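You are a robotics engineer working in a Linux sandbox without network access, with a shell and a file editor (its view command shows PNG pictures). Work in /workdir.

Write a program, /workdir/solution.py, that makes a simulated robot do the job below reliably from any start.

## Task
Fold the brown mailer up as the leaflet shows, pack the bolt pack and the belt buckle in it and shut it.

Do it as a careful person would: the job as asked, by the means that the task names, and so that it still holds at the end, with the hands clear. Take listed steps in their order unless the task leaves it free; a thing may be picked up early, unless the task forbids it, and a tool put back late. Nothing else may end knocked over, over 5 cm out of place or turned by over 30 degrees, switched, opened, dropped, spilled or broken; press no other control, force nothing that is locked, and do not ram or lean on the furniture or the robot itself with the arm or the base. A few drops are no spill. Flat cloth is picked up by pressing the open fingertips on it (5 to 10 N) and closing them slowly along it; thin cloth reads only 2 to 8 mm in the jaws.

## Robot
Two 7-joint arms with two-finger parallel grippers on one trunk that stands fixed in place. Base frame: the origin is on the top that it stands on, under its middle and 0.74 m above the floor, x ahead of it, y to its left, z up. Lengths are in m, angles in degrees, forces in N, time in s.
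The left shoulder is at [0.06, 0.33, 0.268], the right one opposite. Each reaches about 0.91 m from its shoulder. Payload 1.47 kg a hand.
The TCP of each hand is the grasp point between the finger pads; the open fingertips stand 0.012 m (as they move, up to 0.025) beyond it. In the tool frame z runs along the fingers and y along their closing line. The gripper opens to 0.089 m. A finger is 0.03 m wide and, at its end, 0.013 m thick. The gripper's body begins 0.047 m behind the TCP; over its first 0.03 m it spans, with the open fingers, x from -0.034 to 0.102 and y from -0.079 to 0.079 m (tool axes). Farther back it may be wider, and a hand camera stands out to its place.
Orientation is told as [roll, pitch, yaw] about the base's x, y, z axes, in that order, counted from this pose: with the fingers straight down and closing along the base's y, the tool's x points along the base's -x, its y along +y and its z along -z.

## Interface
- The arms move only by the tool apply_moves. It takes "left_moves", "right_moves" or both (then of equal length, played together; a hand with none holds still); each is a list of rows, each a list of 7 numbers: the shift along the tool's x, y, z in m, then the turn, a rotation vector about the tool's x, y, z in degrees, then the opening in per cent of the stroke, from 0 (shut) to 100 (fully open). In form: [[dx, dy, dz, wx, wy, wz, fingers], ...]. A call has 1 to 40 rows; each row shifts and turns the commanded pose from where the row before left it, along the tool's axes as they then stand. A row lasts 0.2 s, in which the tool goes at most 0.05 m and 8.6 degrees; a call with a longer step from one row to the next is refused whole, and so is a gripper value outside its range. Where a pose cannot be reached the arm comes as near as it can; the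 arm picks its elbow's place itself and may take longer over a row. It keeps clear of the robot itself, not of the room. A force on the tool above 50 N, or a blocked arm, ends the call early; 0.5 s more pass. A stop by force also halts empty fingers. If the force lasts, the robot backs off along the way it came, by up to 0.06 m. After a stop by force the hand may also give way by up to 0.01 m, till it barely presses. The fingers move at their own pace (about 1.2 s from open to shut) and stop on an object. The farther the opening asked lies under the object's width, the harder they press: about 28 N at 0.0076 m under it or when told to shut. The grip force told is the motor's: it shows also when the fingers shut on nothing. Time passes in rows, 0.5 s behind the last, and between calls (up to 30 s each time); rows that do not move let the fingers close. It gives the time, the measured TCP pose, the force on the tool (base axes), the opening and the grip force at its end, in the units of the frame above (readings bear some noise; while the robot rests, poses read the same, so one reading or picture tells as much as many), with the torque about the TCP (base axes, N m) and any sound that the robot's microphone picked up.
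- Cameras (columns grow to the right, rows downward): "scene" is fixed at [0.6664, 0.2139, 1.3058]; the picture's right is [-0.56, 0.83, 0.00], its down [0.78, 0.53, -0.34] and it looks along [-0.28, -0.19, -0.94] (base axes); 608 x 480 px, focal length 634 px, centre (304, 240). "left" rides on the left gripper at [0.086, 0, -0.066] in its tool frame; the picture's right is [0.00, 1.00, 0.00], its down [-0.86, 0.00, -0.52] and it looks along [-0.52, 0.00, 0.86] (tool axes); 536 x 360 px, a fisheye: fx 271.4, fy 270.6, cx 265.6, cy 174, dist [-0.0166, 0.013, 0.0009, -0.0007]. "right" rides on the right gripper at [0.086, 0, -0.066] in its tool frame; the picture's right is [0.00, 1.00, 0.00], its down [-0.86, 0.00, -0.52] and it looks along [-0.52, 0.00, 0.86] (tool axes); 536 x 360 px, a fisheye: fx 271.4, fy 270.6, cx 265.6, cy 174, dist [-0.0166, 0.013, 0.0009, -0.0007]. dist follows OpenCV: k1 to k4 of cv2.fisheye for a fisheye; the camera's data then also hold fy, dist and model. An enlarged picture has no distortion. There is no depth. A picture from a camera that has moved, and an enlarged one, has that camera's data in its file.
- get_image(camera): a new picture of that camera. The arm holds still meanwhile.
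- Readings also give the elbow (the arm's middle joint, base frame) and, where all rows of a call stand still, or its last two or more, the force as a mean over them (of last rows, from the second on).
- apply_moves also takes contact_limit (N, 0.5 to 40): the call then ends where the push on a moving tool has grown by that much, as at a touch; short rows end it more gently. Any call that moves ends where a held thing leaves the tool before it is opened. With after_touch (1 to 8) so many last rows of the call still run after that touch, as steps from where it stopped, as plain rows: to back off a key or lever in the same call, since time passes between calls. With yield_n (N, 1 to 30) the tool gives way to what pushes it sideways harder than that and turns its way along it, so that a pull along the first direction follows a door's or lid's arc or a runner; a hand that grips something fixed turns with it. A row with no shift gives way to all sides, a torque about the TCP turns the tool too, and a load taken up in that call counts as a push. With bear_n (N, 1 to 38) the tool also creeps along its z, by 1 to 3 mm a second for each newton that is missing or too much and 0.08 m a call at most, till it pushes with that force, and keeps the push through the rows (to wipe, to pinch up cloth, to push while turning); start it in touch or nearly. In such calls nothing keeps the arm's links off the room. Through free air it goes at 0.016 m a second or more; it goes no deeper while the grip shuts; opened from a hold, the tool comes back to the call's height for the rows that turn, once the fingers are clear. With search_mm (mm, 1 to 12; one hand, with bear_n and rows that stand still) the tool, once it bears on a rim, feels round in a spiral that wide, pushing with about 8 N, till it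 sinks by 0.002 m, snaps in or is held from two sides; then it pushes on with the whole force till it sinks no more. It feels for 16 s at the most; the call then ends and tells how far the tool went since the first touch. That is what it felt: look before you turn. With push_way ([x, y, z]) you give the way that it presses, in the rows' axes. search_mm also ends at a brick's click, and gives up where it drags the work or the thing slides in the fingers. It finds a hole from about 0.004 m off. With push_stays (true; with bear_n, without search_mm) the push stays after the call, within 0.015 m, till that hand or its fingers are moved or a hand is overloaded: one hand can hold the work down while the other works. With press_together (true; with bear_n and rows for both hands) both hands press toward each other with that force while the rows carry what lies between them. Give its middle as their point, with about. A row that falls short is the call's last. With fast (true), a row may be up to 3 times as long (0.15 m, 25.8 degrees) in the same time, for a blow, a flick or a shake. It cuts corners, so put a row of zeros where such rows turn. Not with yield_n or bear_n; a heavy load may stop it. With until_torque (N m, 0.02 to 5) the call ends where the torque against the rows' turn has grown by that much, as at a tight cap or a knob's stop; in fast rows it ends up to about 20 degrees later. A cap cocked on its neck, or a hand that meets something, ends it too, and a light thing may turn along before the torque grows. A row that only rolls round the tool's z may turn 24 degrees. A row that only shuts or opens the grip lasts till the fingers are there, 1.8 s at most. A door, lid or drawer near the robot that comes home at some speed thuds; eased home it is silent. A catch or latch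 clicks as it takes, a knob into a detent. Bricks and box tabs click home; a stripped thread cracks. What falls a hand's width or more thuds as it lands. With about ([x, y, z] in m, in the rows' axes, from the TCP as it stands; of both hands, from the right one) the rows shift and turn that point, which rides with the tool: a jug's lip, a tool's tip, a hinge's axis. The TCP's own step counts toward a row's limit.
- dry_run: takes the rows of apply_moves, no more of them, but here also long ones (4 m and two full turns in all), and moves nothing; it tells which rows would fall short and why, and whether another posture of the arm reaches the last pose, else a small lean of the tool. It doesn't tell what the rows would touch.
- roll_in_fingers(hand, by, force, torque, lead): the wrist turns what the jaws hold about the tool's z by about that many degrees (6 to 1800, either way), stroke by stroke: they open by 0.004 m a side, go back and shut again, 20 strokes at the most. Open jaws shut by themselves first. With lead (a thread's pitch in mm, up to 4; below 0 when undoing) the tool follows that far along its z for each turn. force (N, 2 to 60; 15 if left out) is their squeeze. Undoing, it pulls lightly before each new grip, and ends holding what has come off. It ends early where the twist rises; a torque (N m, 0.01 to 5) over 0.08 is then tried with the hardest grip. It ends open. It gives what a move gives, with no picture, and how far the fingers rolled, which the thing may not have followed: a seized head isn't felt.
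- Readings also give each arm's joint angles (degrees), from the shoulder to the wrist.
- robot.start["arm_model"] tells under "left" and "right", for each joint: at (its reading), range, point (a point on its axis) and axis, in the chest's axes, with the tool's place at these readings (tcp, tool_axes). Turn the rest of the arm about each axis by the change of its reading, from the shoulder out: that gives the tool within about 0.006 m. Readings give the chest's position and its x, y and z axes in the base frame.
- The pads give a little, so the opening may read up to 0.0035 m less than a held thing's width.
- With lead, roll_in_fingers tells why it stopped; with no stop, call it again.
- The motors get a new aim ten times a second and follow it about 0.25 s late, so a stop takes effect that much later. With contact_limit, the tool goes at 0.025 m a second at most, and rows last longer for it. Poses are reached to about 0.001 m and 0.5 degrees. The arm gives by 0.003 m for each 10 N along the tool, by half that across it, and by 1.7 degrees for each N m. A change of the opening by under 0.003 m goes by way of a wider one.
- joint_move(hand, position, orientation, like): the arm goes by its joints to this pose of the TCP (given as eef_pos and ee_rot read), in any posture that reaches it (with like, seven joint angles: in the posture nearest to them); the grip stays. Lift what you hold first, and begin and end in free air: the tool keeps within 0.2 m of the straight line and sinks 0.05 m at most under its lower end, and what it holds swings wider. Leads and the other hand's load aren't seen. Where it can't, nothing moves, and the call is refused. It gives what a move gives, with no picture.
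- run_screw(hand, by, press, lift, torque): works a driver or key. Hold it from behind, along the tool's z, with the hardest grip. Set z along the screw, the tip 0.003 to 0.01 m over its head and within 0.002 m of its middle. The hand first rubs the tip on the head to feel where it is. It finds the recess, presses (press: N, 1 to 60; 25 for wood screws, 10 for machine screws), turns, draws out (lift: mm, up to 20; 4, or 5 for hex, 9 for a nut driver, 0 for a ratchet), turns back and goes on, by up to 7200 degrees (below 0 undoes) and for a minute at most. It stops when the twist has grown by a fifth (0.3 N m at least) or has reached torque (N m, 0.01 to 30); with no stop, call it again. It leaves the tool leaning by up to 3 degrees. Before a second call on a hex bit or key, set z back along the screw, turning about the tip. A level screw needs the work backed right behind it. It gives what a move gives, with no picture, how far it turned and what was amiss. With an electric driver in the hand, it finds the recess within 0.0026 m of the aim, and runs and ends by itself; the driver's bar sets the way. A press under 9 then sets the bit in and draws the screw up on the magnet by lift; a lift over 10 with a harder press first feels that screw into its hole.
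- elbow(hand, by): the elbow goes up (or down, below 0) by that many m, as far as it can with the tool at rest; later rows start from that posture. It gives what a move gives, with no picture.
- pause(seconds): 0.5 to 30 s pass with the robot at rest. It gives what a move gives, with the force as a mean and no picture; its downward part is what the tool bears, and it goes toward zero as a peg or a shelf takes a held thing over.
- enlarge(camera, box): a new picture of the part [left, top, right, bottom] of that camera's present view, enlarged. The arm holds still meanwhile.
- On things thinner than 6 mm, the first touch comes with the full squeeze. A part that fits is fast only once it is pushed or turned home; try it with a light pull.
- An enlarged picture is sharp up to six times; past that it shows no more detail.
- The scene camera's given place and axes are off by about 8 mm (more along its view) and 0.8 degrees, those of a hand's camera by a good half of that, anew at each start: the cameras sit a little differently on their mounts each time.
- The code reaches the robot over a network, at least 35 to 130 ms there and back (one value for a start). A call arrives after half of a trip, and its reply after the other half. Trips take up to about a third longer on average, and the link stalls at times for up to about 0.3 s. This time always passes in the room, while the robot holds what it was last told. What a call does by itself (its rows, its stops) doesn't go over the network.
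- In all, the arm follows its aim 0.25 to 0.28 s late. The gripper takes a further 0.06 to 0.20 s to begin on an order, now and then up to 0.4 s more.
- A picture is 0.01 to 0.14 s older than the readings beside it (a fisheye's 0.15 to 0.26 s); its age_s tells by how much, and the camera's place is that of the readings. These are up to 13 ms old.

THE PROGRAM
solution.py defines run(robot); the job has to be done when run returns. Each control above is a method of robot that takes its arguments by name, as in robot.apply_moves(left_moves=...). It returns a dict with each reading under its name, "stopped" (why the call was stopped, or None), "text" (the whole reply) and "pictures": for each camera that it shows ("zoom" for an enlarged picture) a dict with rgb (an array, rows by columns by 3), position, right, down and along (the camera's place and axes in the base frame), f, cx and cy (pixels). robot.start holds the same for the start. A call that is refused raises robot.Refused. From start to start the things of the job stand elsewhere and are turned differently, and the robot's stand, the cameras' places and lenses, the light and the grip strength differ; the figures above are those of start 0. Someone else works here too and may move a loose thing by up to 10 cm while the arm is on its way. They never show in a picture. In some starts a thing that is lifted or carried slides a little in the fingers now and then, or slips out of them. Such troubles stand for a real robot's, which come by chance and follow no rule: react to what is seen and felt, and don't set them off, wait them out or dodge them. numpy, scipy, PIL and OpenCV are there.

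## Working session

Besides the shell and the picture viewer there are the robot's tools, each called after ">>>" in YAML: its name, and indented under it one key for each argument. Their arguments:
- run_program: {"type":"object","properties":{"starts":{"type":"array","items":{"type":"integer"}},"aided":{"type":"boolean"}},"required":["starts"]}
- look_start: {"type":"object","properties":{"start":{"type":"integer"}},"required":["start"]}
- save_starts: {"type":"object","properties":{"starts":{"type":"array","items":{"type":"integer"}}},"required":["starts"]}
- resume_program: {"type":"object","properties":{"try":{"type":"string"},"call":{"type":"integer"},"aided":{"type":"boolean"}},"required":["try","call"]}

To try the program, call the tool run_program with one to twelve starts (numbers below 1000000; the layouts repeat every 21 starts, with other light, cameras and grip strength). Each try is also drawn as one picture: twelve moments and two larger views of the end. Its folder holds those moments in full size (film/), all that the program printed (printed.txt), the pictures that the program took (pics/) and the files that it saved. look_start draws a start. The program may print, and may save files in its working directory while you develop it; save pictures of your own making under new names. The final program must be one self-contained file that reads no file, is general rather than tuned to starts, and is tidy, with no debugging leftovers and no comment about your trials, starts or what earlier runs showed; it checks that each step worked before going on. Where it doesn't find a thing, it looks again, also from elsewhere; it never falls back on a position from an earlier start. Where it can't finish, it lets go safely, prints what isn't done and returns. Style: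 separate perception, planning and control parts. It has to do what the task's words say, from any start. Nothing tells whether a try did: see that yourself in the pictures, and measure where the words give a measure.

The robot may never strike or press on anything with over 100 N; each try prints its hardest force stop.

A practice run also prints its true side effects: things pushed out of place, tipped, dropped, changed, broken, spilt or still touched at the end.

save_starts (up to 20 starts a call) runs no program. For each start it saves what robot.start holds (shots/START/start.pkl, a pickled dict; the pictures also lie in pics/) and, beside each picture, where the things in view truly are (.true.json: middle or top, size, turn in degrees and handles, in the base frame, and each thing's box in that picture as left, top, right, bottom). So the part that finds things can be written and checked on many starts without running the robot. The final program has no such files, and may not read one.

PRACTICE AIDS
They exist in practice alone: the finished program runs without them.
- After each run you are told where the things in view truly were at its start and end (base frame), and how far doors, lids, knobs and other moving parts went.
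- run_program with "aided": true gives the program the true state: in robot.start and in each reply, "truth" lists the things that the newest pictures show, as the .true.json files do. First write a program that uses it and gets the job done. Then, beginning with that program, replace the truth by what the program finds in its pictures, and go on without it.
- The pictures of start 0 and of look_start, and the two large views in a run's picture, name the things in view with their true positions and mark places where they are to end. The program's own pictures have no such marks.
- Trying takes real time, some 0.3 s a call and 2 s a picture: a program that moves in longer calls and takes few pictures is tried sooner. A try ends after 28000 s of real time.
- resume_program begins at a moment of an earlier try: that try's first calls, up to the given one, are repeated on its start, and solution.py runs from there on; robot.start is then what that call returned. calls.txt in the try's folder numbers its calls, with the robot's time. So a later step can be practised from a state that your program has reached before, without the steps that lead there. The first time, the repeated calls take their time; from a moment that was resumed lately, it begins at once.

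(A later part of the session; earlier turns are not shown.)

```bash
cd /workdir; cat src/d_strokes.py src/e_control.py
```

```text
# ====================================================================== planning: the strokes
# A stroke is a dict of paths of the hand, in the order of their use. It is laid out in the mailer's frame for the
# side at +u; a mirrored frame gives the other side.

def slant(deg):
    """The direction in the v-z plane that rises by `deg` from +v."""
    return np.array([0, cos(deg), sin(deg)])


def on_front_wall(u, angle, reach):
    return np.array([u, -HALF_DEPTH, CARD / 2]) + reach * slant(180 - angle)


def on_lid(u, wall, lid, reach):
    """A point of the lid; `wall` and `lid` are the rise of the back wall and of the lid."""
    return np.array([u, HALF_DEPTH, CARD / 2]) + WALL * slant(wall) + reach * slant(lid)


def slide(start, goal, by, bulge=(0, 0)):
    """The frames of a mailer that slides from start to goal and turns by `by` on the way."""
    return [Frame(start.x + (goal.x - start.x) * f + bulge[0] * sin(180 * f),
                  start.y + (goal.y - start.y) * f + bulge[1] * sin(180 * f), start.yaw + by * f)
            for f in np.linspace(0, 1, 15)[1:]]


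def work_place(room, side, shift):
    """Where the mailer stands while this side is worked on: its flap then overhangs the table's edge."""
    if side > 0:
        return Frame(min(.29, room.front - .06), shift - .07, -60)
    return Frame(room.front - .092, shift - .085, 147)


def way_round(room, box, items):
    """The shift of the work places and the bulge of the slide to the first, such that the card keeps clear of the items."""
    outline = np.array([(*point, 0) for panel in PANELS.values() for a, b in zip(panel[3], panel[3][1:])
                        for point in np.linspace(a, b, 5)])
    low = outline[(np.abs(outline[:, 1]) < .12) & (outline[:, 0] < 0)]

    def merit(shift, bulge):
        first = work_place(room, 1, shift)
        swept = [frame.to_base(outline) for frame in slide(box, first, -((box.yaw - first.yaw) % 360), bulge)[3:]]
        swept = np.concatenate(swept + [work_place(room, -1, shift).to_base(low)])
        gap = min(np.linalg.norm(swept - item.frame.origin, axis=1).min() - item.size[0] / 2 for item in items)
        return min(gap, .025) - .2 * shift - .02 * np.linalg.norm(np.subtract(bulge, (.06, -.02)))
    return max(((shift, (x, y)) for shift in (0, .02, .04, .06) for x in (.03, .06) for y in (-.05, -.02, .01)), key=lambda w: merit(*w))


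def view_stroke(target, azimuth, elevation, distance, roll, width):
    """Sets the hand's camera off from the target by that bearing and distance, with the target clear of the fingers."""
    R = Frame(0, 0, 0).hand((0, 0, 0), bearing(azimuth, elevation + 17), bearing(azimuth, elevation - 73)).R
    R = turn(bearing(azimuth, elevation), roll) @ R
    return dict(view=[Hand(target + distance * bearing(azimuth, elevation) - R @ (.086, 0, -.066), R, width)])


def drag_stroke(x, y, by):
    """Sets the open fingertips on the flat blank and draws it towards the table's front edge."""
    down = Frame(x, y, 90).hand((0, 0, .009), UP, V, STROKE)
    return dict(approach=[down.backed(.11), down], drag=[down.shifted((by, 0, 0))])


def front_wall_stroke(box, u, skew, angle):
    """Pinches the front wall where it overhangs the table, and folds it from `angle` to well past upright."""
    def pinch(angle, width=0.):
        along = slant(180 - angle)
        return box.hand(on_front_wall(u, angle, .036), along * cos(skew) + U * sin(skew), along * sin(skew) - U * cos(skew), width)
    start = pinch(angle, .03)
    return dict(approach=[start.backed(.06).shifted(.1 * UP), start.backed(.06), start],
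                fold=[pinch(a) for a in np.linspace(angle, 130, 14)],
                ease=[pinch(a) for a in range(120, 79, -10)],
                leave=[pinch(80, .03), pinch(80, .03).backed(.09)])


def holder(box, angle, u, reach, width=0.):
    """The hand that holds the mailer by its front wall and leans away from the side that is worked on."""
    return box.hand(on_front_wall(u, angle, reach), slant(180 - angle) * cos(22) - U * sin(22), -U, width)


def back_wall_stroke(box, wall, lid):
    """Pinches the lid's wing and, by way of the lid, folds the back wall as far as it goes."""
    def pinch(wall, lid, width=0.):
        return box.hand(on_lid(.108, wall, lid, .072), U, slant(lid), width)
    start = pinch(wall, lid, .03)
    return dict(approach=[start.backed(.05).shifted(.12 * UP), start.backed(.05), start],
                lift=[pinch(*angles) for angles in np.linspace((wall, lid), (70, 70), 8)],
                fold=[pinch(a, 75) for a in (80, 90, 100, 110, 120, 130, 140, 148, 154)],
                ease=[pinch(*a) for a in ((140, 73), (125, 68), (105, 62), (88, 55))],
                leave=[pinch(88, 55, .04), pinch(88, 55, .04).backed(.06)])


def ear_stroke(box, out):
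    """Sweeps the front (out = -1) or back (out = 1) ear round with the shut fingers, far past square."""
    def paddle(angle):
        rise, roll, swing = 36, 0, 0
        if out > 0:
            rise, roll = np.interp(angle, (50, 110), (29, 36)), np.interp(angle, (40, 80), (30, 0))
            swing = np.interp(angle, (0, 50, 100), (0, -15, 0))
        along, outward = bearing(-out * angle, 0), bearing(out * (90 - angle), 0)
        aim = bearing(swing, rise), slant(90 - roll)
        R = Frame(0, 0, 0).hand((0, 0, 0), *aim).R
        clear = CARD / 2 + .015 * abs(outward @ R[:, 0]) + .008 * abs(outward @ R[:, 1])
        return box.hand(np.array([.09, out * HALF_DEPTH, .022]) + .038 * along + clear * outward, *aim)
    start = paddle(0).shifted(box.axes @ (0, out * .022, 0))
    return dict(approach=[start.shifted(box.axes @ (.07, 0, .05 * (out < 0))), start.shifted(box.axes @ (.05, 0, 0)), start],
                fold=[paddle(a) for a in (0, 20, 40, 60, 80, 100, 120, 135, 160 if out > 0 else 153)],
                leave=[paddle(120), paddle(90), paddle(90).shifted(box.axes @ (.075, 0, .01))])


def nudge_stroke(box):
    """Pushes the lid's wing from behind, which sets the back wall upright again."""
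    points = ((.175, .02, .05), (.175, .15, .05), (.112, .15, .055), (.112, .125, .08), (.112, .098, .097),
              (.112, .125, .075), (.19, .125, .075))
    return dict(nudge=[box.hand(p, bearing(0, 22), UP) for p in points])


def astride(box, u, z, pitch=90, width=.034):
    """The hand astride the side wall, told by the tip of its inner finger."""
    middle = np.array([u, 0, z]) - width / 2 * bearing(0, pitch + 90)
    return box.hand(middle, bearing(0, pitch) - np.interp(pitch, (45, 65), (0, .2)) * V, -V, width)


def wall_grip(box, z, width):
    return astride(box, .09 - width / 2, z, 90, width)


def side_wall_stroke(box):
    """Scoops the side flap up, rolls it over the ears, and squeezes and draws its tabs into the floor's slots."""
    def scoop(angle, pitch, width=0., reach=.112):
        u, _, z = np.array([.0933, 0, CARD / 2]) + reach * bearing(0, angle) + .01 * bearing(0, angle - 90)
        return astride(box, u, z, pitch, width)

    def path(*points):
        return [astride(box, *p) for p in points]
    return dict(approach=path((.26, .08, 42, 0), (.25, -.025, 42, 0), (.207, -.025, 42, 0)),
                lift=[scoop(a, 42) for a in range(0, 61, 10)] + [scoop(75, 45, .034, .106), scoop(90, 55, .034, .102)],
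                bend=path((.085, .098, 62), (.07, .085, 65), (.064, .07, 65)),
                crease=path((.075, .07, 65, .024), (.083, .069, 65, .018), (.083, .06, 65, .018)),
                roll=path((.079, .062, 65, .022), (.074, .059, 65, .026), (.069, .054, 68, .03), (.064, .045, 76),
                          (.063, .032, 85), (.064, .022)),
                squeeze=path((.072, .022, 90, .025), (.078, .024, 90, .019)) + [wall_grip(box, .029, .009), wall_grip(box, .033, .002)],
                draw=[wall_grip(box, .018, .002)],
                release=[wall_grip(box, .022, .002), wall_grip(box, .022, .03), wall_grip(box, .085, .03)],
                press=path((.086, .085, 90, 0), (.086, .07, 90, 0), (.086, .058, 90, 0)),
                leave=path((.086, .1, 90, 0)))


def turn_stroke(box, frames):
    """Carries the mailer by its finished side wall."""
    def grip(frame, z=.04, width=0.):
        return frame.mirrored(box.side).hand((.09, -.01, z), UP, -V, width)
    return dict(approach=[grip(box, .12, .03), grip(box, width=.03)],
                carry=[grip(box)] + [grip(f, .044) for f in frames] + [grip(frames[-1])],
                leave=[grip(frames[-1], width=.03), grip(frames[-1], .13, .03)])


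def tuck_stroke(box, wall, lid):
    """Pinches the tuck flap's end and folds it a little past square; it has to stay springy to hold the lid."""
    def pinch(angle, width=0.):
        along = slant(lid + angle)
        return box.hand(on_lid(.057, wall, lid, LID) + .027 * along, U + .2 * along, along, width)
    return dict(approach=[pinch(0, .08).backed(.1), pinch(0, .08)],
                fold=[pinch(a) for a in range(0, 111, 10)],
                ease=[pinch(a) for a in (95, 80, 65)],
                leave=[pinch(65, .03), pinch(65, .03).backed(.1)])


def on_wing(wall, lid, angle, reach):
    """A point of the wing, and the direction in which the wing stands from its hinge."""
    across = U * cos(angle) + slant(lid + 90) * sin(angle)
    return on_lid(WING_HINGE, wall, lid, .066) + reach * across, across


def wing_bend_stroke(box, wall, lid):
    """Pinches the wing and bends it up."""
    def pinch(angle, width=0.):
        return box.hand(*on_wing(wall, lid, angle, .028), slant(lid), width)
    return dict(approach=[pinch(0, .06).backed(.08), pinch(0, .06)],
                fold=[pinch(a) for a in range(0, 81, 10)],
                ease=[pinch(60), pinch(45)],
                leave=[pinch(45, .03), pinch(45, .03).backed(.06)])


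def wing_squeeze_stroke(box, wall, lid, lower):
    """Sweeps the wing over with one finger and squeezes it against the lid, so that it stays folded.

    With `lower`, the same grip then tips the lid forwards."""
    def sweep(angle):
        tip = on_wing(wall, lid, angle, .04)[0] + .003 * on_wing(wall, lid, angle - 90, 0)[1]
        return box.hand(tip - .03 * slant(lid + 90), U, slant(lid), .052)

    def squeeze(rise, width=0.):
        tip = on_lid(.05, wall, rise, .066) + (.003 + .1 * width) * slant(rise + 90)
        return box.hand(tip, U + .3 * lower * slant(rise), slant(rise), width)
    rest = 125 if lower else lid
    return dict(approach=[sweep(15).backed(.05), sweep(15)],
                sweep=[sweep(a) for a in range(30, 141, 10)],
                squeeze=[squeeze(lid, .052), squeeze(lid)],
                lower=[squeeze(a) for a in np.linspace(lid, 148, 11) if lower],
                leave=[squeeze(136)] * lower + [squeeze(rest), squeeze(rest, .04), squeeze(rest, .04).backed(.1)])


def item_stroke(item, frame, level, lean, way):
    """Comes down on an item that lies at `frame`. The wrist leans along its length; `way` is the end that the camera is at."""
    height = level + .35 * item.size[2] + .012 * abs(sin(lean))
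    down = frame.hand((item.grip - .006 * sin(lean), 0, height), bearing(0, 90 - lean), way * bearing(0, -lean), item.size[1])
    above = down.backed(.1)
    return dict(approach=[above, down.backed(.03)], down=[down], up=[down.shifted(.03 * UP), above.shifted(.04 * UP)])


def opened(stroke, width, *names):
    """The stroke with that opening in the named paths, and shut in the others."""
    return {name: [hand.opened(width * (name in names)) for hand in path] for name, path in stroke.items()}


def free_spots(room, box, item, others):
    """Places on the table where the item can lie in easy reach, the nearest first."""
    spots = np.array([(x, y, 0) for x in np.arange(room.front - .065, .13, -.02) for y in np.arange(room.end - .88, room.end - .06, .02)])
    good = box_gap(box.from_base(spots), (-.1, -.06, -1), (.1, .2, 1)) > .09
    for centre, radius in [(SHOULDER[arm], .245) for arm in OTHER] + [((0, 0), .17)] + [(o.values, .14) for o in others]:
        good &= np.linalg.norm(spots[:, :2] - centre[:2], axis=1) > radius
    return sorted(spots[good], key=lambda spot: np.linalg.norm(spot - item.frame.origin))


def backstop_stroke(box):
    """Sets the open fingertips behind the back wall."""
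    stop = box.hand((-.02, HALF_DEPTH + .006, .03), slant(18), -UP, .07)
    return dict(approach=[stop.backed(.06), stop], leave=[stop.backed(.08)])


def shut_stroke(box):
    """Straddles the ridge of lid and tuck flap, leads the flap in behind the front wall and presses the lid down."""
    def spanning(lid, clear, front, width):
        rear = on_lid(0, 89, lid, .05) + (CARD / 2 + clear) * slant(lid - 90)
        across = unit(front - rear)
        return box.hand((front - width / 2 * across) if front[2] > .07 else (rear + width / 2 * across), np.cross(across, U), U, width)

    def straddle(lid, tuck, clear, width):
        on_flap = on_lid(0, 89, lid, LID) + .036 * slant(lid + tuck) + CARD / 2 * slant(lid + tuck - 90)
        return spanning(lid, clear, on_flap, width)

    def press(lid):
        return spanning(lid, 0, np.array([0, -.06, .07]), .066)
    start = straddle(116, 52, .02, .085)
    return dict(approach=[start.backed(.06), start],
                lead=[straddle(*a) for a in ((125, 62, .02, .085), (133, 76, .014, .085), (139, 92, .008, .078),
                                             (144, 104, .004, .07), (149, 112, 0, .062), (154, 110, 0, .062), (158, 107, 0, .062))],
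                press=[press(164), press(173), press(179)],
                leave=[press(179).backed(.08)])


# ====================================================================== control

class Arms:
    """Moves the arms and keeps the newest readings."""

    def __init__(self, robot, room):
        self.robot, self.room, self.reply = robot, room, robot.start
        self.aim = {}
        for arm in OTHER:
            self.aim[arm] = self.measured(arm)
        self.clicks = 0

    def note(self, reply):
        self.reply = reply
        self.clicks += sum(line.count('click') for line in reply['text'].splitlines() if 'heard' in line)

    def measured(self, arm):
        R = Rotation.from_euler('xyz', self.reply[arm + '_ee_rot'], degrees=True).as_matrix() @ FINGERS_DOWN
        width = self.aim[arm].width if arm in self.aim else self.opening(arm)
        return Hand(self.reply[arm + '_eef_pos'], R, width)

    def joints(self, arm):
        return np.array(self.reply[arm + '_joint angles'], float)

    def opening(self, arm):
        return float(np.clip(self.reply[arm + '_gripper_width'], 0, STROKE))

    def force(self, arm):
        return np.array(self.reply[arm + '_ft_force'], float)

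    def move(self, arm, path, step=.012, swing=5, sliding=False, **options):
        """Takes the hand along the path. Tells whether a touch, where one was asked for, ended the move."""
        hands = between([self.aim[arm]] + list(path), step, swing)
        while hands:
            rows, batch, hands = [], hands[:40], hands[40:]
            for hand in batch:
                last, self.aim[arm] = self.aim[arm], hand
                spin = np.degrees(Rotation.from_matrix(last.R.T @ hand.R).as_rotvec())
                rows.append([float(x) for x in (*last.R.T @ (hand.p - last.p), *spin, min(100, 100 * hand.width / STROKE))])
            self.note(self.robot.apply_moves(**{arm + '_moves': rows}, **options))
            stopped = self.reply['stopped'] or ''
            short = np.linalg.norm(self.measured(arm).p - self.aim[arm].p) > .018
            if stopped or short:
                self.aim[arm] = self.measured(arm)
            if 'changed by as much' in stopped:
                return True
            if 'left the tool' in stopped and sliding:
                row = re.search(r'row (\d+)', stopped)
                hands = between([self.aim[arm]] + batch[int(row[1]) - 1 if row else -1:] + hands, step, swing)
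            elif stopped or short:
                raise Trouble(f'the {arm} arm did not get through: {stopped or "it fell short"}')
        return False

    def grip(self, arm, width):
        if abs(width - self.aim[arm].width) > .001:
            self.move(arm, [self.aim[arm].opened(width)])

    def prepare(self, arm, *strokes, either_way=False, at=('table', 'work'), margin=.004):
        """Brings the hand to the start of one of the strokes, in a posture that suits all of it, and gives that stroke.

        With either_way, the hand may also be turned by half a turn about the fingers."""
        if either_way:
            strokes += tuple({name: [hand.flipped() for hand in path] for name, path in s.items()} for s in strokes)
        paths = [sum(stroke.values(), []) for stroke in strokes]
        now, other = self.joints(arm), self.joints(OTHER[arm])
        for score, index, first in best_postures(self.room, arm, paths, now, other, at)[:6]:
            way = route(self.room, arm, now, first, other) if score > margin else None
            if way:
                for posture in way[:-1]:
                    p, R = tool_pose(arm, posture)
                    self.swing(arm, Hand(p[0], R[0], self.aim[arm].width), posture)
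                self.swing(arm, paths[index][0].opened(self.aim[arm].width), first)
                self.grip(arm, paths[index][0].width)
                return strokes[index]
        raise NoWay(f'the {arm} arm finds no way to its work')

    def swing(self, arm, hand, posture):
        angles = Rotation.from_matrix(hand.R @ FINGERS_DOWN).as_euler('xyz', degrees=True)
        self.note(self.robot.joint_move(hand=arm, position=hand.p.tolist(), orientation=angles.tolist(), like=posture.tolist()))
        self.aim[arm] = hand
        if self.reply['stopped']:
            self.aim[arm] = self.measured(arm)
            raise Trouble(f'the {arm} arm was stopped on its way: {self.reply["stopped"]}')

    def wait(self, seconds):
        self.note(self.robot.pause(seconds=seconds))

    def feel(self, arm, what, low, high):
        """Checks by the opening that the shut fingers hold what they should."""
        if not low < self.opening(arm) < high:
            raise Trouble(f'the {arm} hand has not got {what}')

    def withdraw(self, arm):
        """Opens the fingers and draws the hand back out of the work."""
        try:
            self.grip(arm, min(STROKE, max(self.opening(arm) + .012, .035)))
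            self.move(arm, [self.aim[arm].backed(.08)], step=.008, sliding=True)
        except (Trouble, self.robot.Refused) as trouble:
            print(trouble)


class Eyes:
    """Takes the hands' cameras to where they see things."""

    def __init__(self, arms):
        self.arms, self.mounts = arms, {arm: np.zeros(6) for arm in OTHER}

    def picture(self, arm):
        self.arms.wait(.5)
        data = self.arms.robot.get_image(camera=arm)['pictures'][arm]
        return Picture(data, self.mounts[arm], robot_spheres(self.arms.reply))

    def pictures(self, arm, target, bearings, distance, rolls=(0, 180, 90, -90)):
        """Pictures of the target, from each of the bearings that the arm can reach."""
        for azimuth, elevation in bearings:
            views = [view_stroke(np.array(target), azimuth, elevation, distance, roll, self.arms.aim[arm].width) for roll in rolls]
            try:
                self.arms.prepare(arm, *views, at=(), margin=.015)
                yield self.picture(arm)
            except NoWay:
                continue

    def calibrate(self, arm, mailer):
        """Finds the flat blank, and from three views of it how the camera truly sits on the hand. Gives the pictures."""
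        towards = handedness(arm)
        bearings = [(towards * a, e) for a, e in ((0, 73), (-100, 73), (100, 73), (-50, 62), (-140, 65), (50, 62), (-75, 52), (-20, 52))]
        for shift in (0, -.06, .06):
            pictures = list(islice(self.pictures(arm, (.22, shift, 0), bearings, .38, rolls=(0,)), 3))
            self.mounts[arm][:] = 0
            if len(pictures) > 1:
                search(mailer, pictures, np.arange(.06, .38, .016), np.arange(-.26, .27, .016), range(0, 360, 9))
                if fit(mailer, pictures, mount=self.mounts[arm]) > .6:
                    return pictures
        raise Trouble('the flat blank is not found')

    def find_mailer(self, mailer, azimuth, folds):
        target = mailer.frame.to_base((0, .03, .02))
        bearings = [(azimuth + a, e) for a, e in ((0, 62), (30, 66), (-30, 66), (0, 48), (70, 70), (-70, 70))]
        if not any(locate_mailer(mailer, picture, folds) for picture in self.pictures('right', target, bearings, .36)):
            raise Trouble('the mailer is not found')

    def find_item(self, item, box, middles):
        """Looks for the item round each of these places, with the arm of that side."""
        for middle in middles:
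            arm = 'left' if middle[1] > box.y + .05 else 'right'
            away = np.degrees(np.arctan2(middle[1] - SHOULDER[arm][1], middle[0] - SHOULDER[arm][0]))
            bearings = [(away + a, e) for a, e in ((0, 73), (60, 73), (-60, 73), (0, 55), (90, 55), (-90, 55))]
            for picture in islice(self.pictures(arm, (*middle[:2], 0), bearings, .32), 2):
                if locate_item(item, picture, middle, .16, box):
                    return
        raise Trouble(f'the {item.name} is not found')
```

```bash
cd /workdir; cat src/f_job.py
```

```text
# ====================================================================== the job

class Job:
    """The steps of the job. The left hand holds the mailer and the right hand folds it."""

    def __init__(self, robot):
        self.arms = Arms(robot, Room())
        self.eyes = Eyes(self.arms)
        self.mailer, self.items = Mailer(), [bolt_pack(), belt_buckle()]
        self.shift, self.bulge = 0., (0, 0)
        self.side = 0          # the side of the mailer that faces the right arm, once it is at a work place
        self.hold = None       # while the left hand holds the front wall: its pose for an angle of that wall

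    @property
    def room(self):
        return self.arms.room

    @property
    def box(self):
        return self.mailer.frame

    def steps(self):
        pack, buckle = self.items
        return [('looking round', self.survey),
                ('folding the front wall', self.raise_front_wall),
                ('folding the back wall', self.raise_back_wall),
                ('folding the first ears', self.fold_ears, 1),
                ('locking the first side wall', self.roll_wall, 1),
                ('turning the mailer round', self.turn_round, 1),
                ('folding the second ears', self.fold_ears, -1),
                ('locking the second side wall', self.roll_wall, -1),
                ('folding the tuck flap', self.fold_tuck, -1),
                ('folding the first wing', self.fold_wing, -1, False),
                ('turning the mailer back', self.turn_round, -1),
                ('packing the bolt pack', self.pack, pack, .028, 0),
                ('packing the belt buckle', self.pack, buckle, -.031, .002),
                ('folding the second wing', self.fold_wing, 1, True),
                ('shutting the lid', self.shut)]

    # ------------------------------------------------------------------ helpers

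    def right(self, stroke, *names, **options):
        for name in names:
            self.arms.move('right', stroke[name], **options)

    def mind(self):
        """Has the arms keep clear of the mailer as it stands now."""
        self.room.work = [(self.box, ((-.145, -.07, -1), (.145, .07, .07)))]
        if self.mailer['back'] > 30 and self.mailer['lid'] < 70:
            lid = self.box.from_base(np.concatenate(self.mailer.fill(self.mailer.branch('lid'))))
            for part in (lid[lid[:, 2] <= np.median(lid[:, 2])], lid[lid[:, 2] >= np.median(lid[:, 2])]):
                self.room.work.append((self.box, (part.min(0), part.max(0))))

    def look(self, *folds):
        """Sees where the mailer is, and how the named folds stand."""
        self.mind()
        azimuth = self.box.yaw + {1: -20, -1: 200}[self.side] if self.side else -45
        self.eyes.find_mailer(self.mailer, azimuth, folds)
        self.mind()

    def check(self, folds):
        """`folds` gives the angle that each fold should have now and the least that will do."""
        for key, (angle, _) in folds.items():
            self.mailer[key] = angle
        self.look(*folds)
        for key, (_, least) in folds.items():
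            if self.mailer[key] < least:
                raise Trouble(f'the {key if isinstance(key, str) else key[0]} panel stands at {self.mailer[key]:.0f} degrees')

    def park(self, arm):
        width = self.arms.aim[arm].width
        self.arms.prepare(arm, *(dict(park=[Frame(0, 0, 0).hand((.45, -handedness(arm) * y, .25), UP, U, width)]) for y in (.36, .28)),
                          either_way=True, at=())

    def take_hold(self, side, u, reach):
        """Has the left hand hold the mailer by its front wall, upright, at the work place for this side."""
        goal = work_place(self.room, side, self.shift)
        for _ in range(3):
            by = wrap(goal.yaw - self.box.yaw) if self.side else -((self.box.yaw - goal.yaw) % 360)
            there = np.linalg.norm(goal.origin - self.box.origin) < .012 and abs(by) < 5
            if self.hold and there and self.arms.opening('left') > .0015:
                return
            self.let_go()
            frames = [self.box] + ([] if there else slide(self.box, goal, by, (0, 0) if self.side else self.bulge))
            start = holder(self.box.mirrored(side), min(self.mailer['front'], 86), u, reach, .04)
            self.park('right')
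            stroke = self.arms.prepare('left', dict(approach=[start.backed(.07), start],
                                                    carry=[holder(f.mirrored(side), 90, u, reach) for f in frames]))
            self.hold = partial(holder, self.box.mirrored(side), u=u, reach=reach)
            try:
                self.arms.move('left', stroke['approach'], step=.015)
                self.arms.grip('left', 0)
                self.arms.feel('left', 'the front wall', .0015, .006)
                self.arms.move('left', stroke['carry'], step=.02)
                self.hold = partial(holder, frames[-1].mirrored(side), u=u, reach=reach)
                self.mailer.put(frames[-1])
                self.mailer['front'], self.side = 90, side
            except Trouble as trouble:
                print(trouble)
                self.hold = None
                self.arms.withdraw('left')
                self.park('left')
            self.look('front')
        raise Trouble('the mailer does not come to its work place')

    def recover(self):
        """After trouble, sets down what a hand carries and takes the hands out of the work; the holding hand stays."""
        for arm in ('right',) if self.hold else ('right', 'left'):
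            hand = self.arms.aim[arm]
            if hand.width == 0 and self.arms.opening(arm) > .035:
                self.arms.move(arm, [hand.shifted((.025 - hand.p[2]) * UP)], step=.005, contact_limit=4.)
            if self.room.gap(arm, self.arms.joints(arm), None)[0] < .015:
                self.arms.withdraw(arm)

    def let_go(self):
        if self.hold:
            hold, self.hold = self.hold, None
            self.arms.move('left', [hold(86), hold(86, width=.035), hold(86, width=.035).backed(.1)], step=.02, sliding=True)
            self.park('left')

    # ------------------------------------------------------------------ steps

    def survey(self):
        """Measures the table and the cameras, and finds the things. The left arm waits till the shelf's place is known."""
        pictures = list(islice(self.eyes.pictures('right', (.2, .22, 0), [(-90, 45), (-110, 45), (-70, 40), (-90, 32)], .52), 1))
        pictures += self.eyes.calibrate('right', self.mailer)
        self.arms.room = Room(table_edge(pictures, 0, np.arange(-.4, .36, .004)), table_edge(pictures, 1, np.arange(.12, .3, .002)))
        self.park('right')
        self.eyes.calibrate('left', self.mailer)
        self.park('left')
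        for item, first in zip(self.items, (-1, 1)):
            self.eyes.find_item(item, self.box, [(.2, first * y) for y in (.31, -.31, 0)])
        self.park('left')

    def overhang(self):
        """Draws the blank forward till a finger can get under its front wall. Gives the place to pinch it at."""
        for _ in range(7):
            self.look('front')
            u = .06 * np.sign(cos(self.box.yaw) or 1)
            missing = self.room.front + .017 - self.box.to_base(on_front_wall(u, 0, .036))[0]
            if missing < 0 or self.mailer['front'] > 25:
                return u
            x = max(.2, self.box.x - .02)
            by = min(1.3 * (missing + .012), self.room.front - .025 - x)
            stroke = self.arms.prepare('right', drag_stroke(x, self.box.y, by), either_way=True)
            self.right(stroke, 'approach', step=.02)
            if self.arms.move('right', [self.arms.aim['right'].shifted(-.012 * UP)], step=.003, contact_limit=2.):
                pressed = self.arms.aim['right'].shifted(-.002 * UP)
                self.arms.move('right', [pressed, pressed.shifted((by, 0, 0))], step=.008)
                self.mailer.values[0] += .7 * by
            self.arms.move('right', [self.arms.aim['right'].backed(.1)], step=.02)
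        raise Trouble('the blank does not follow the fingers')

    def raise_front_wall(self):
        u = self.overhang()
        skews = np.array([0, 15, -15, 30]) + max(55 - self.box.yaw, -55)
        stroke = self.arms.prepare('right', *(front_wall_stroke(self.box, u, skew, self.mailer['front']) for skew in skews))
        self.right(stroke, 'approach')
        self.arms.grip('right', 0)
        self.arms.feel('right', 'the front wall', .0015, .006)
        self.right(stroke, 'fold', 'ease', 'leave')
        self.check({'front': (72, 50)})
        self.shift, self.bulge = way_round(self.room, self.box, self.items)

    def raise_back_wall(self):
        self.take_hold(1, -.05, .028)
        wall, lid = self.mailer['back'], self.mailer['back'] + self.mailer['lid']
        stroke = self.arms.prepare('right', back_wall_stroke(self.box, wall, lid))
        self.right(stroke, 'approach')
        self.arms.grip('right', 0)
        self.arms.feel('right', 'the wing', .0015, .006)
        self.right(stroke, 'lift')
        self.arms.move('left', [self.hold(85), self.hold(80)])
        self.right(stroke, 'fold')
        self.arms.wait(10)
        self.right(stroke, 'ease', 'leave')
        self.arms.move('left', [self.hold(85), self.hold(90)])
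        self.mailer['lid'] = -38
        self.check({'back': (84, 70), 'lid': (-38, -90)})

    def fold_ears(self, side):
        self.take_hold(side, -.05 if side > 0 else -.043, .028)
        box = self.box.mirrored(side)
        for out in (-1, 1):
            stroke = self.arms.prepare('right', ear_stroke(box, out) | (nudge_stroke(box) if out > 0 and side > 0 else {}))
            self.right(stroke, 'approach', 'fold')
            self.arms.wait(10)
            self.right(stroke, *list(stroke)[2:])
        self.check({('front ear', side): (88, 55), ('back ear', side): (88, 55)})

    def roll_wall(self, side):
        stroke = self.arms.prepare('right', side_wall_stroke(self.box.mirrored(side)))
        clicks = self.arms.clicks
        self.right(stroke, 'approach', 'lift', 'bend', sliding=True)
        self.right(stroke, 'crease', step=.005, sliding=True)
        self.arms.wait(4)
        self.right(stroke, 'roll', step=.006, sliding=True)
        for _ in range(3):
            self.right(stroke, 'squeeze', 'draw', step=.002, sliding=True)
            self.right(stroke, 'release', sliding=True)
            self.right(stroke, 'press', step=.004)
            self.right(stroke, 'leave')
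            if self.arms.clicks >= clicks + 2:
                break
            self.right(dict(again=[stroke['roll'][-1].backed(.07), stroke['roll'][-1]]), 'again', step=.006)
        else:
            raise Trouble('the tabs of the side wall have not clicked')
        for name in ('outer', 'top', 'inner', 'front ear', 'back ear'):
            self.mailer[name, side] = 90
        self.look()

    def turn_round(self, side):
        """Turns the mailer by a finished side wall, the lid passing outside, till the other side is at hand."""
        self.let_go()
        self.mailer['front'] = 86
        self.look()
        goal = work_place(self.room, -side, self.shift)
        frames = slide(self.box, goal, -side * ((side * (self.box.yaw - goal.yaw) + 90) % 360 - 90))
        stroke = self.arms.prepare('right', turn_stroke(self.box.mirrored(side), frames), either_way=True)
        self.right(stroke, 'approach')
        self.arms.grip('right', 0)
        self.arms.feel('right', 'the side wall', .006, .014)
        self.right(stroke, 'carry', step=.02, swing=7)
        self.right(stroke, 'leave')
        self.mailer.put(goal)
        self.side = -side
        self.look()

    def lid_angles(self):
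        return self.mailer['back'], self.mailer['back'] + self.mailer['lid']

    def fold_tuck(self, side):
        stroke = self.arms.prepare('right', tuck_stroke(self.box.mirrored(side), *self.lid_angles()))
        self.right(stroke, 'approach')
        self.arms.grip('right', 0)
        self.arms.feel('right', 'the tuck flap', .0015, .006)
        self.right(stroke, 'fold')
        self.arms.wait(3)
        self.right(stroke, 'ease', 'leave')
        self.check({'tuck': (62, 40)})

    def fold_wing(self, side, last):
        """Folds a wing of the lid so that it stays. After the last one, the lid is tipped forwards."""
        self.take_hold(side, -.043, .036 if last else .028)
        box = self.box.mirrored(side)
        if self.mailer['wing', side] < 25:
            stroke = self.arms.prepare('right', wing_bend_stroke(box, *self.lid_angles()))
            self.right(stroke, 'approach')
            self.arms.grip('right', 0)
            self.arms.feel('right', 'the wing', .0015, .006)
            self.right(stroke, 'fold', 'ease', 'leave')
        stroke = self.arms.prepare('right', wing_squeeze_stroke(box, *self.lid_angles(), last))
        self.right(stroke, 'approach', 'sweep', 'squeeze', sliding=True)
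        self.arms.feel('right', 'the wing on the lid', .005, .014)
        if last:
            self.let_go()
            self.right(stroke, 'lower', sliding=True)
            self.mailer['lid'] = 33
        self.arms.wait(10)
        self.right(stroke, 'leave', sliding=True)
        self.check({'lid': (self.mailer['lid'], -90), ('wing', side): (103, 80)})

    def pack(self, item, u, v):
        """Lays the item across the mailer's floor at (u, v). One that lies awkwardly is first set down in easy reach."""
        for _ in range(6):
            self.eyes.find_item(item, self.box, [item.frame.origin, self.box.origin, (.2, -.31), (.2, .31)])
            here, askew = self.box.from_base(item.frame.origin), abs(wrap(2 * (item.frame.yaw - self.box.yaw) + 180)) / 2
            if abs(here[0] - u) < .012 and abs(here[1] - v) < .0555 - item.size[0] / 2 - .003 and askew < 10:
                return
            arm, lean, way = self.pick(item)
            spots = free_spots(self.room, self.box, item, [other for other in self.items if other is not item])
            places = [(Frame(*spot[:2], yaw), 0) for spot in spots[:30:3] for yaw in range(0, 360, 60)]
            if lean == 0 and (way > 0 or not item.grip):
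                places.insert(0, (Frame(*self.box.to_base((u, v, 0))[:2], self.box.yaw - 90 * way), CARD))
            self.lay_down(arm, item, places, lean, way)
            self.park(arm)
            self.look()
        raise Trouble(f'the {item.name} does not come to lie in the mailer')

    def pick(self, item):
        """Picks the item up, upright if it can be. Tells the arm and how the hand has it."""
        arms = sorted(OTHER, key=lambda arm: abs(SHOULDER[arm][1] - item.frame.y))
        upright = [(arm, 0, way) for arm in arms for way in ((1,) if item.grip else (1, -1))]
        leaning = [(arms[0], sign * lean, way) for lean in (0, 25, 40, 55) for sign in (1, -1) for way in (1, -1)]
        width = .056 if item.level else .076
        for arm, lean, way in upright + leaning:
            def stroke():
                return opened(item_stroke(item, item.frame, item.level, lean, way), width, 'approach', 'down')
            try:
                self.park(OTHER[arm])
                self.arms.prepare(arm, stroke(), at=('table', 'work') if item.level else ('table',), margin=.008)
            except NoWay:
                continue
            seen = item.frame
            if not locate_item(item, self.eyes.picture(arm), seen.origin, .03, self.box) or abs(wrap(item.frame.yaw - seen.yaw)) > 12:
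                raise Trouble(f'the {item.name} is no longer where it was')
            self.arms.move(arm, stroke()['approach'], step=.02)
            if self.arms.move(arm, stroke()['down'], step=.005, contact_limit=6.):
                raise Trouble(f'the fingers met something beside the {item.name}')
            self.arms.grip(arm, 0)
            self.arms.feel(arm, f'the {item.name}', item.size[1] - .007, item.size[1] + .004)
            self.arms.move(arm, stroke()['up'], step=.015)
            self.arms.feel(arm, f'the {item.name}', item.size[1] - .007, item.size[1] + .004)
            return arm, lean, way
        raise Trouble(f'the {item.name} is out of reach')

    def lay_down(self, arm, item, places, lean, way):
        """Sets the held item down at the first of the places (frame, level) that the hand gets to."""
        for frame, level in places:
            stroke = opened(item_stroke(item, frame, level + .001, lean, way), item.size[1] + .008, 'up')
            try:
                self.arms.prepare(arm, stroke, at=('table', 'work') if level else ('table',), margin=.008)
            except NoWay:
                continue
            self.arms.feel(arm, f'the {item.name}', item.size[1] - .007, item.size[1] + .004)
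            self.arms.move(arm, stroke['approach'] + stroke['down'], step=.004, contact_limit=5.)
            if self.arms.aim[arm].p[2] > stroke['down'][0].p[2] + .012:
                self.arms.move(arm, stroke['approach'][:1])
                continue
            self.arms.grip(arm, stroke['up'][0].width)
            self.arms.move(arm, stroke['up'])
            item.put(frame)
            item.level = level
            return
        raise Trouble(f'the {arm} arm finds no place for the {item.name}')

    def shut(self):
        stop = self.arms.prepare('left', backstop_stroke(self.box), either_way=True)
        self.arms.move('left', stop['approach'])
        stroke = self.arms.prepare('right', shut_stroke(self.box), either_way=True)
        self.right(stroke, 'approach')
        self.right(stroke, 'lead', 'press', step=.004, swing=3, sliding=True)
        self.right(stroke, 'leave')
        self.arms.move('left', stop['leave'])
        for key in (('wing', 1), ('wing', -1), 'front', 'back', 'lid'):
            self.mailer[key] = 90
        self.mind()
        self.park('left')
        self.check({'lid': (89, 84), 'tuck': (92, 80)})
        self.park('right')


def run(robot):
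    job = Job(robot)
    steps = job.steps()
    failures = 0
    while steps and failures < 3:
        name, step, *arguments = steps[0]
        try:
            if failures:
                job.recover()
            step(*arguments)
            steps, failures = steps[1:], 0
        except (Trouble, robot.Refused) as trouble:
            print(f'Trouble in {name}: {trouble}')
            failures += 1
    if steps:
        for way_out in (job.recover, job.let_go):
            try:
                way_out()
            except (Trouble, robot.Refused) as trouble:
                print(f'Trouble in letting go: {trouble}')
        print('Not done: ' + ', '.join(name for name, *_ in steps) + '.')
    else:
        print('The mailer is folded, packed and shut.')
```

```bash
cd /workdir; for f in dev/hook.py dev/dbg.py dev/mk.sh dev/t19.py dev/off.py dev/pk.py dev/viz.py dev/e12.py dev/last.sh; do echo "### $f"; cat $f; done
```

```text
### dev/hook.py
import pickle, sys
NP = [0]; JOB = []
def true_pose(r):
    """Pose of the mailer from all pivots that ride with the floor."""
    m = truth(r, 'brown mailer')
    return np.array([*m['centre'][:2], m['yaw']]) if m else None
def _picture(self, arm):
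    self.arms.wait(.5)
    reply = self.arms.robot.get_image(camera=arm); data = reply['pictures'][arm]; NP[0] += 1
    job = JOB[0]; self.last = reply
    pickle.dump(dict(arm=arm, data=data, reading={k: v for k, v in self.arms.reply.items() if k not in ('pictures', 'truth')}, truth=reply.get('truth', []),
                     mount=self.mounts[arm].copy(), mailer=job.mailer.values.copy(), items=[(i.values.copy(), i.level) for i in job.items],
                     who=[sys._getframe(k).f_code.co_name for k in range(1, 6)]), open('p%02d.pkl' % NP[0], 'wb'))
    return Picture(data, self.mounts[arm], robot_spheres(self.arms.reply))
Eyes.picture = _picture
_init = Job.__init__
def _job(self, robot): _init(self, robot); JOB.append(self)
Job.__init__ = _job
### dev/dbg.py


LOG = open('log.txt', 'w')
np.set_printoptions(precision=4, suppress=True, linewidth=200)
def trace(*a):
    print(*a, file=LOG, flush=True)
def truth(r, name):
    for t in r.get('truth', []):
        if t['name'] == name: return t
SHORT = lambda n: ''.join(w[0] for w in n.replace('brown mailer ', '').split())
def state(r):
    m = truth(r, 'brown mailer')
    return 't%.0f ' % r.get('t', 0) + (f"M{m['centre']} y{m['yaw']:.0f} t{m['tilt']} " if m else '') + ' '.join(f"{SHORT(t['name'])}={t['now']:.0f}" for t in sorted(r.get('truth', []), key=lambda t: t['name']) if 'now' in t and abs(t['now']) > 0.9 and 'mailer' in t['name'])
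def true_frame(r):
    m = truth(r, 'brown mailer'); return Frame(*m['centre'][:2], m['yaw'])
CAM = {}
def zoom(robot, X, rad):
    if not CAM: CAM.update(robot.start['pictures']['scene'] if 'scene' in robot.start.get('pictures', {}) else robot.get_image(camera='scene')['pictures']['scene'])
    p = CAM; d = np.array(X) - p['position']; z = d @ p['along']
    c = np.array([p['cx'] + p['f'] * (d @ p['right']) / z, p['cy'] + p['f'] * (d @ p['down']) / z]); h = min(239, rad * p['f'] / np.linalg.norm(d)); w = h * 608 / 480
    c = np.clip(c, [w, h], [608 - w, 480 - h])
    return robot.enlarge(camera='scene', box=[int(c[0] - w), int(c[1] - h), int(c[0] + w), int(c[1] + h)])
### dev/mk.sh
#!/bin/bash
cd /workdir; cat src/[a-f]_*.py dev/dbg.py dev/hook.py dev/$1.py > solution.py
### dev/t19.py
# kinematic dry run of the whole job on saved starts
exec(open("/workdir/dev/off.py").read()); exec(open("/workdir/dev/fake.py").read()); import time,io,contextlib
from multiprocessing import Pool
def one(s):
    global table_edge,fit,search,locate_mailer,locate_item,best_postures
    R=Fake(s,physics=False); r=start(s); T={n:truth(r,n) for n in('brown mailer','bolt pack','belt buckle')}; buf=io.StringIO(); seen=set(); t0=time.time(); low={}
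    for n in T:
        if T[n] is None: T[n]={'centre':[.2,.38 if 'buck' in n else -.25],'yaw':30}
    def put(b,n):
        if n not in seen: b.put(Frame(*T[n]['centre'][:2],T[n]['yaw'])); seen.add(n)
        return True
    table_edge=lambda p,a,o:CORNER[s%21][a]; fit=lambda *a,**k:1; search=lambda m,*a:put(m,'brown mailer'); locate_mailer=lambda *a:True; locate_item=lambda it,*a:put(it,it.name)
    Eyes.picture=lambda e,a:None; Arms.feel=lambda *a:None; Arms.opening=lambda a,h:max(.003,a.reply[h+'_gripper_width']) if a.reply[h+'_gripper_width']<.03 else .03
    _am=R.apply_moves
    def am(**k):
        o=_am(**k); o['text']='heard: click, click'
        if k.get('contact_limit')==2.: o['stopped']='changed by as much'
        return o
    R.apply_moves=am
    def prep(a,arm,*st,**k):
        who=sys._getframe(1).f_code.co_name
        try: o=_prep(a,arm,*st,**k)
        except NoWay:
            print('-'+who[:6]+arm[0],end=' ')
            if who not in('pictures','pick','lay_down'): why(a.room,arm,sum(st[0].values(),[]),a.joints(arm),a.joints(OTHER[arm]))
            raise
        c=comfort(a.room,arm,follow(arm,a.joints(arm),sum(o.values(),[]))[0],a.joints(OTHER[arm]),k.get('at',('table','work')))[0]
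        if c<.015: print('%s:%s=%.0f'%(who,arm[0],1000*c),end=' ')
        if who=='pick': print('PICK',arm[0],sys._getframe(1).f_locals['lean'],end=' ')
        if who=='take_hold' and not low: low[1]=1; print('shift',sys._getframe(1).f_locals['self'].shift,sys._getframe(1).f_locals['self'].bulge,end=' ')
        return o
    Arms.prepare=prep
    with contextlib.redirect_stdout(buf): run(R)
    return '%d t=%.0f cpu=%.0f gap=%.3f '%(s,R.t,time.time()-t0,R.mingap)+buf.getvalue().strip()[:900]
if __name__=='__main__':
    for o in Pool(2,maxtasksperchild=1).imap(one,eval(sys.argv[1])): print(o,flush=True)
### dev/off.py
# offline helpers
import sys,pickle,json,glob,os
os.chdir('/tmp')
for f in sorted(glob.glob('/workdir/src/[a-f]_*.py'))+['/workdir/dev/dbg.py']: exec(compile(open(f).read(),f,'exec'))
trace=print
CORNER={0:(.36,.49),1:(.31,.39),3:(.31,.39),6:(.31,.39),5:(.36,.39),10:(.36,.39),**{k:(.36,.44) for k in(2,4,7,8,18)},**{k:(.36,.49) for k in(13,15,16)},**{k:(.36,.54) for k in(9,11,12,14,17,19,20)}}
def start(s):
    r=pickle.load(open(f'/workdir/shots/{s}/start.pkl','rb')); T={}
    for f in glob.glob(f'/workdir/shots/{s}/pics/*.true.json')+glob.glob(f'/workdir/shots/{(s+21)%42}/pics/*.true.json'):
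        for t in json.load(open(f))['things']: T.setdefault(t['name'],t)
    r['truth']=list(T.values()); return r
def why(room,arm,path,now,other):
    b=best_postures(room,arm,[path],now,other)
    if not b:
        seeds=np.random.default_rng(0).uniform(JOINT_LOW,JOINT_HIGH,(100,7))
        print('unreachable at',[i for i,h in enumerate(path) if not solve(arm,h,seeds,40)[1].any()],'of',len(path)); return
    for c,p,q in b[:1]:
        T=follow(arm,q,path)[0][:,0]; C=spheres(arm,T); out={}
        for i,box in enumerate(room.fixed): out['fix%d'%i]=np.where(LINK>=2,box_gap(C,*box)-RADIUS,1)
        near=(LINK>=3)&(LINK<7); out['table']=np.where(near,box_gap(C,*room.table)-RADIUS,1)
        out['handtable']=np.where((LINK==7)&~FINGER,box_gap(C,(-1,-2,-.04),(room.front,room.end,-.008))-RADIUS,1)
        for i,(f,box) in enumerate(room.work): out['work%d'%i]=np.where(near,box_gap(f.from_base(C),*box)-RADIUS,1)
        d=lambda a,ra,b,rb:(np.linalg.norm(a[:,:,None]-b[:,None],axis=-1)-ra[:,None]-rb).min(2)
        out['self']=np.where(LINK>=5,d(C,RADIUS,C[:,LINK<=2],RADIUS[LINK<=2]),1); m=(LINK==3)|(LINK==4); out['self2']=np.where(LINK==7,d(C,RADIUS,C[:,m],RADIUS[m]),1)
        if other is not None: out['other']=np.where(LINK>=2,d(C,RADIUS,spheres(OTHER[arm],other),RADIUS),1)
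        print('  why %.3f'%c,np.round(T[0]),np.round(T[-1]),'J6min %.0f J4 %.0f-%.0f lim %.0f'%(np.abs(T[:,5]).min(),T[:,3].min(),T[:,3].max(),np.minimum(T-JOINT_LOW,JOINT_HIGH-T).min()),' '.join('%s=%.3f@%d/%d:s%d'%(k,v.min(),v.min(1).argmin(),len(T),v.min(0).argmin()-len(LINK_SPHERES)) for k,v in out.items() if v.min()<.025))
WHY=False
_prep=Arms.prepare
def prep(s,arm,path,*a,**k):
    try: return _prep(s,arm,path,*a,**k)
    except Trouble:
        if WHY: why(s.room,arm,sum(path.values(),[]),s.joints(arm),s.joints(OTHER[arm]))
        raise
Arms.prepare=prep
### dev/pk.py
exec(open('/workdir/dev/off.py').read()); exec(open('/workdir/dev/viz.py').read())
def load(run):
    return [pickle.load(open(f,'rb')) for f in sorted(glob.glob(f'/workdir/runs/{run}/p[0-9]*.pkl'))]
def pic(d,mount=None): return Picture(d['data'],d['mount'] if mount is None else mount,robot_spheres(d['reading']))
def fine_pose(things):
    """Mailer pose from the pivots and centres that ride with the floor (flat panels only)."""
    K={'front wall':((0,-.0565),(0,-.0879)),'back wall':((0,.0565),(0,.0879))}
    for s,n in((1,'right'),(-1,'left')): K.update({n+' outer wall':((s*.0933,0),(s*.1248,0)),n+' wall top':(None,(s*.1596,0)),n+' inner wall':(None,(s*.1945,0))})
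    A=[];B=[]
    for t in things:
        n=t['name'].replace('brown mailer ','')
        if t['name']=='brown mailer': A.append((0,0)); B.append(t['centre'][:2])
        if n in K:
            if K[n][0]: A.append(K[n][0]); B.append(t['pivot'][:2])
            if abs(t['now'])<2 and t['centre'][2]<.004: A.append(K[n][1]); B.append(t['centre'][:2])
    if len(A)<3: return np.full(3,np.nan)
    A=np.array(A)@[1,1j]; B=np.array(B)@[1,1j]; z=((B-B.mean())*(A-A.mean()).conj()).sum(); z/=abs(z); c=B.mean()-z*A.mean()
    return np.array([c.real,c.imag,np.degrees(np.angle(z))])
def err(v,T): e=v[:3]-T; return np.array([*(e[:2]*1000),wrap(e[2])]).round(2)
### dev/viz.py
from PIL import Image,ImageDraw
def overlay(p,rgb,bodies,k=1.5,crop=None,label=''):
    im=cv2.resize((rgb*(.55+.45*p.maps['clear'][...,None])).astype(np.uint8),None,fx=k,fy=k,interpolation=cv2.INTER_CUBIC)
    for b in bodies:
        idx,n,e,f=match_edges(b,p,3); q=p.project(b.rim()[idx,0]); ok=f&(np.abs(((e-q)*n).sum(1))<1.5)
        for a,o in zip(q,ok): cv2.circle(im,tuple(np.round(((a+.5)*k-.5)*16).astype(int)),14,(0,255,0) if o else (255,0,0),-1,cv2.LINE_AA,4)
    I=Image.fromarray(im)
    if crop: I=I.crop([int(c*k) for c in crop])
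    ImageDraw.Draw(I).text((4,4),label,fill=(255,255,0)); return I
def sheet(L,cols):
    w,h=L[0].size; out=Image.new('RGB',(w*cols,h*-(-len(L)//cols)))
    for i,I in enumerate(L): out.paste(I,(i%cols*w,i//cols*h))
    out.save('/workdir/pics/a.png')
### dev/e12.py
def run(robot):
    job = Job(robot); self = job
    pictures = list(islice(self.eyes.pictures('right', (.2, .22, 0), [(-90, 45), (-110, 45), (-70, 40), (-90, 32)], .52), 1))
    try:
        pictures += self.eyes.calibrate('right', self.mailer)
        trace(table_edge(pictures, 0, np.arange(-.4, .36, .004)), table_edge(pictures, 1, np.arange(.12, .3, .002)), self.mailer.values[:3], true_pose(self.eyes.last), self.eyes.mounts['right'])
    except Trouble as e: trace(e)
    list(islice(self.eyes.pictures('right', (.14, .48, .15), [(-60, 15), (-70, 10), (-50, 25), (-80, 20)], .5), 1))
    list(islice(self.eyes.pictures('right', (.22, -.3, 0), [(0, 73), (60, 73)], .32), 1))
### dev/last.sh
#!/bin/bash
ls -dt /workdir/runs/* | head -1
```

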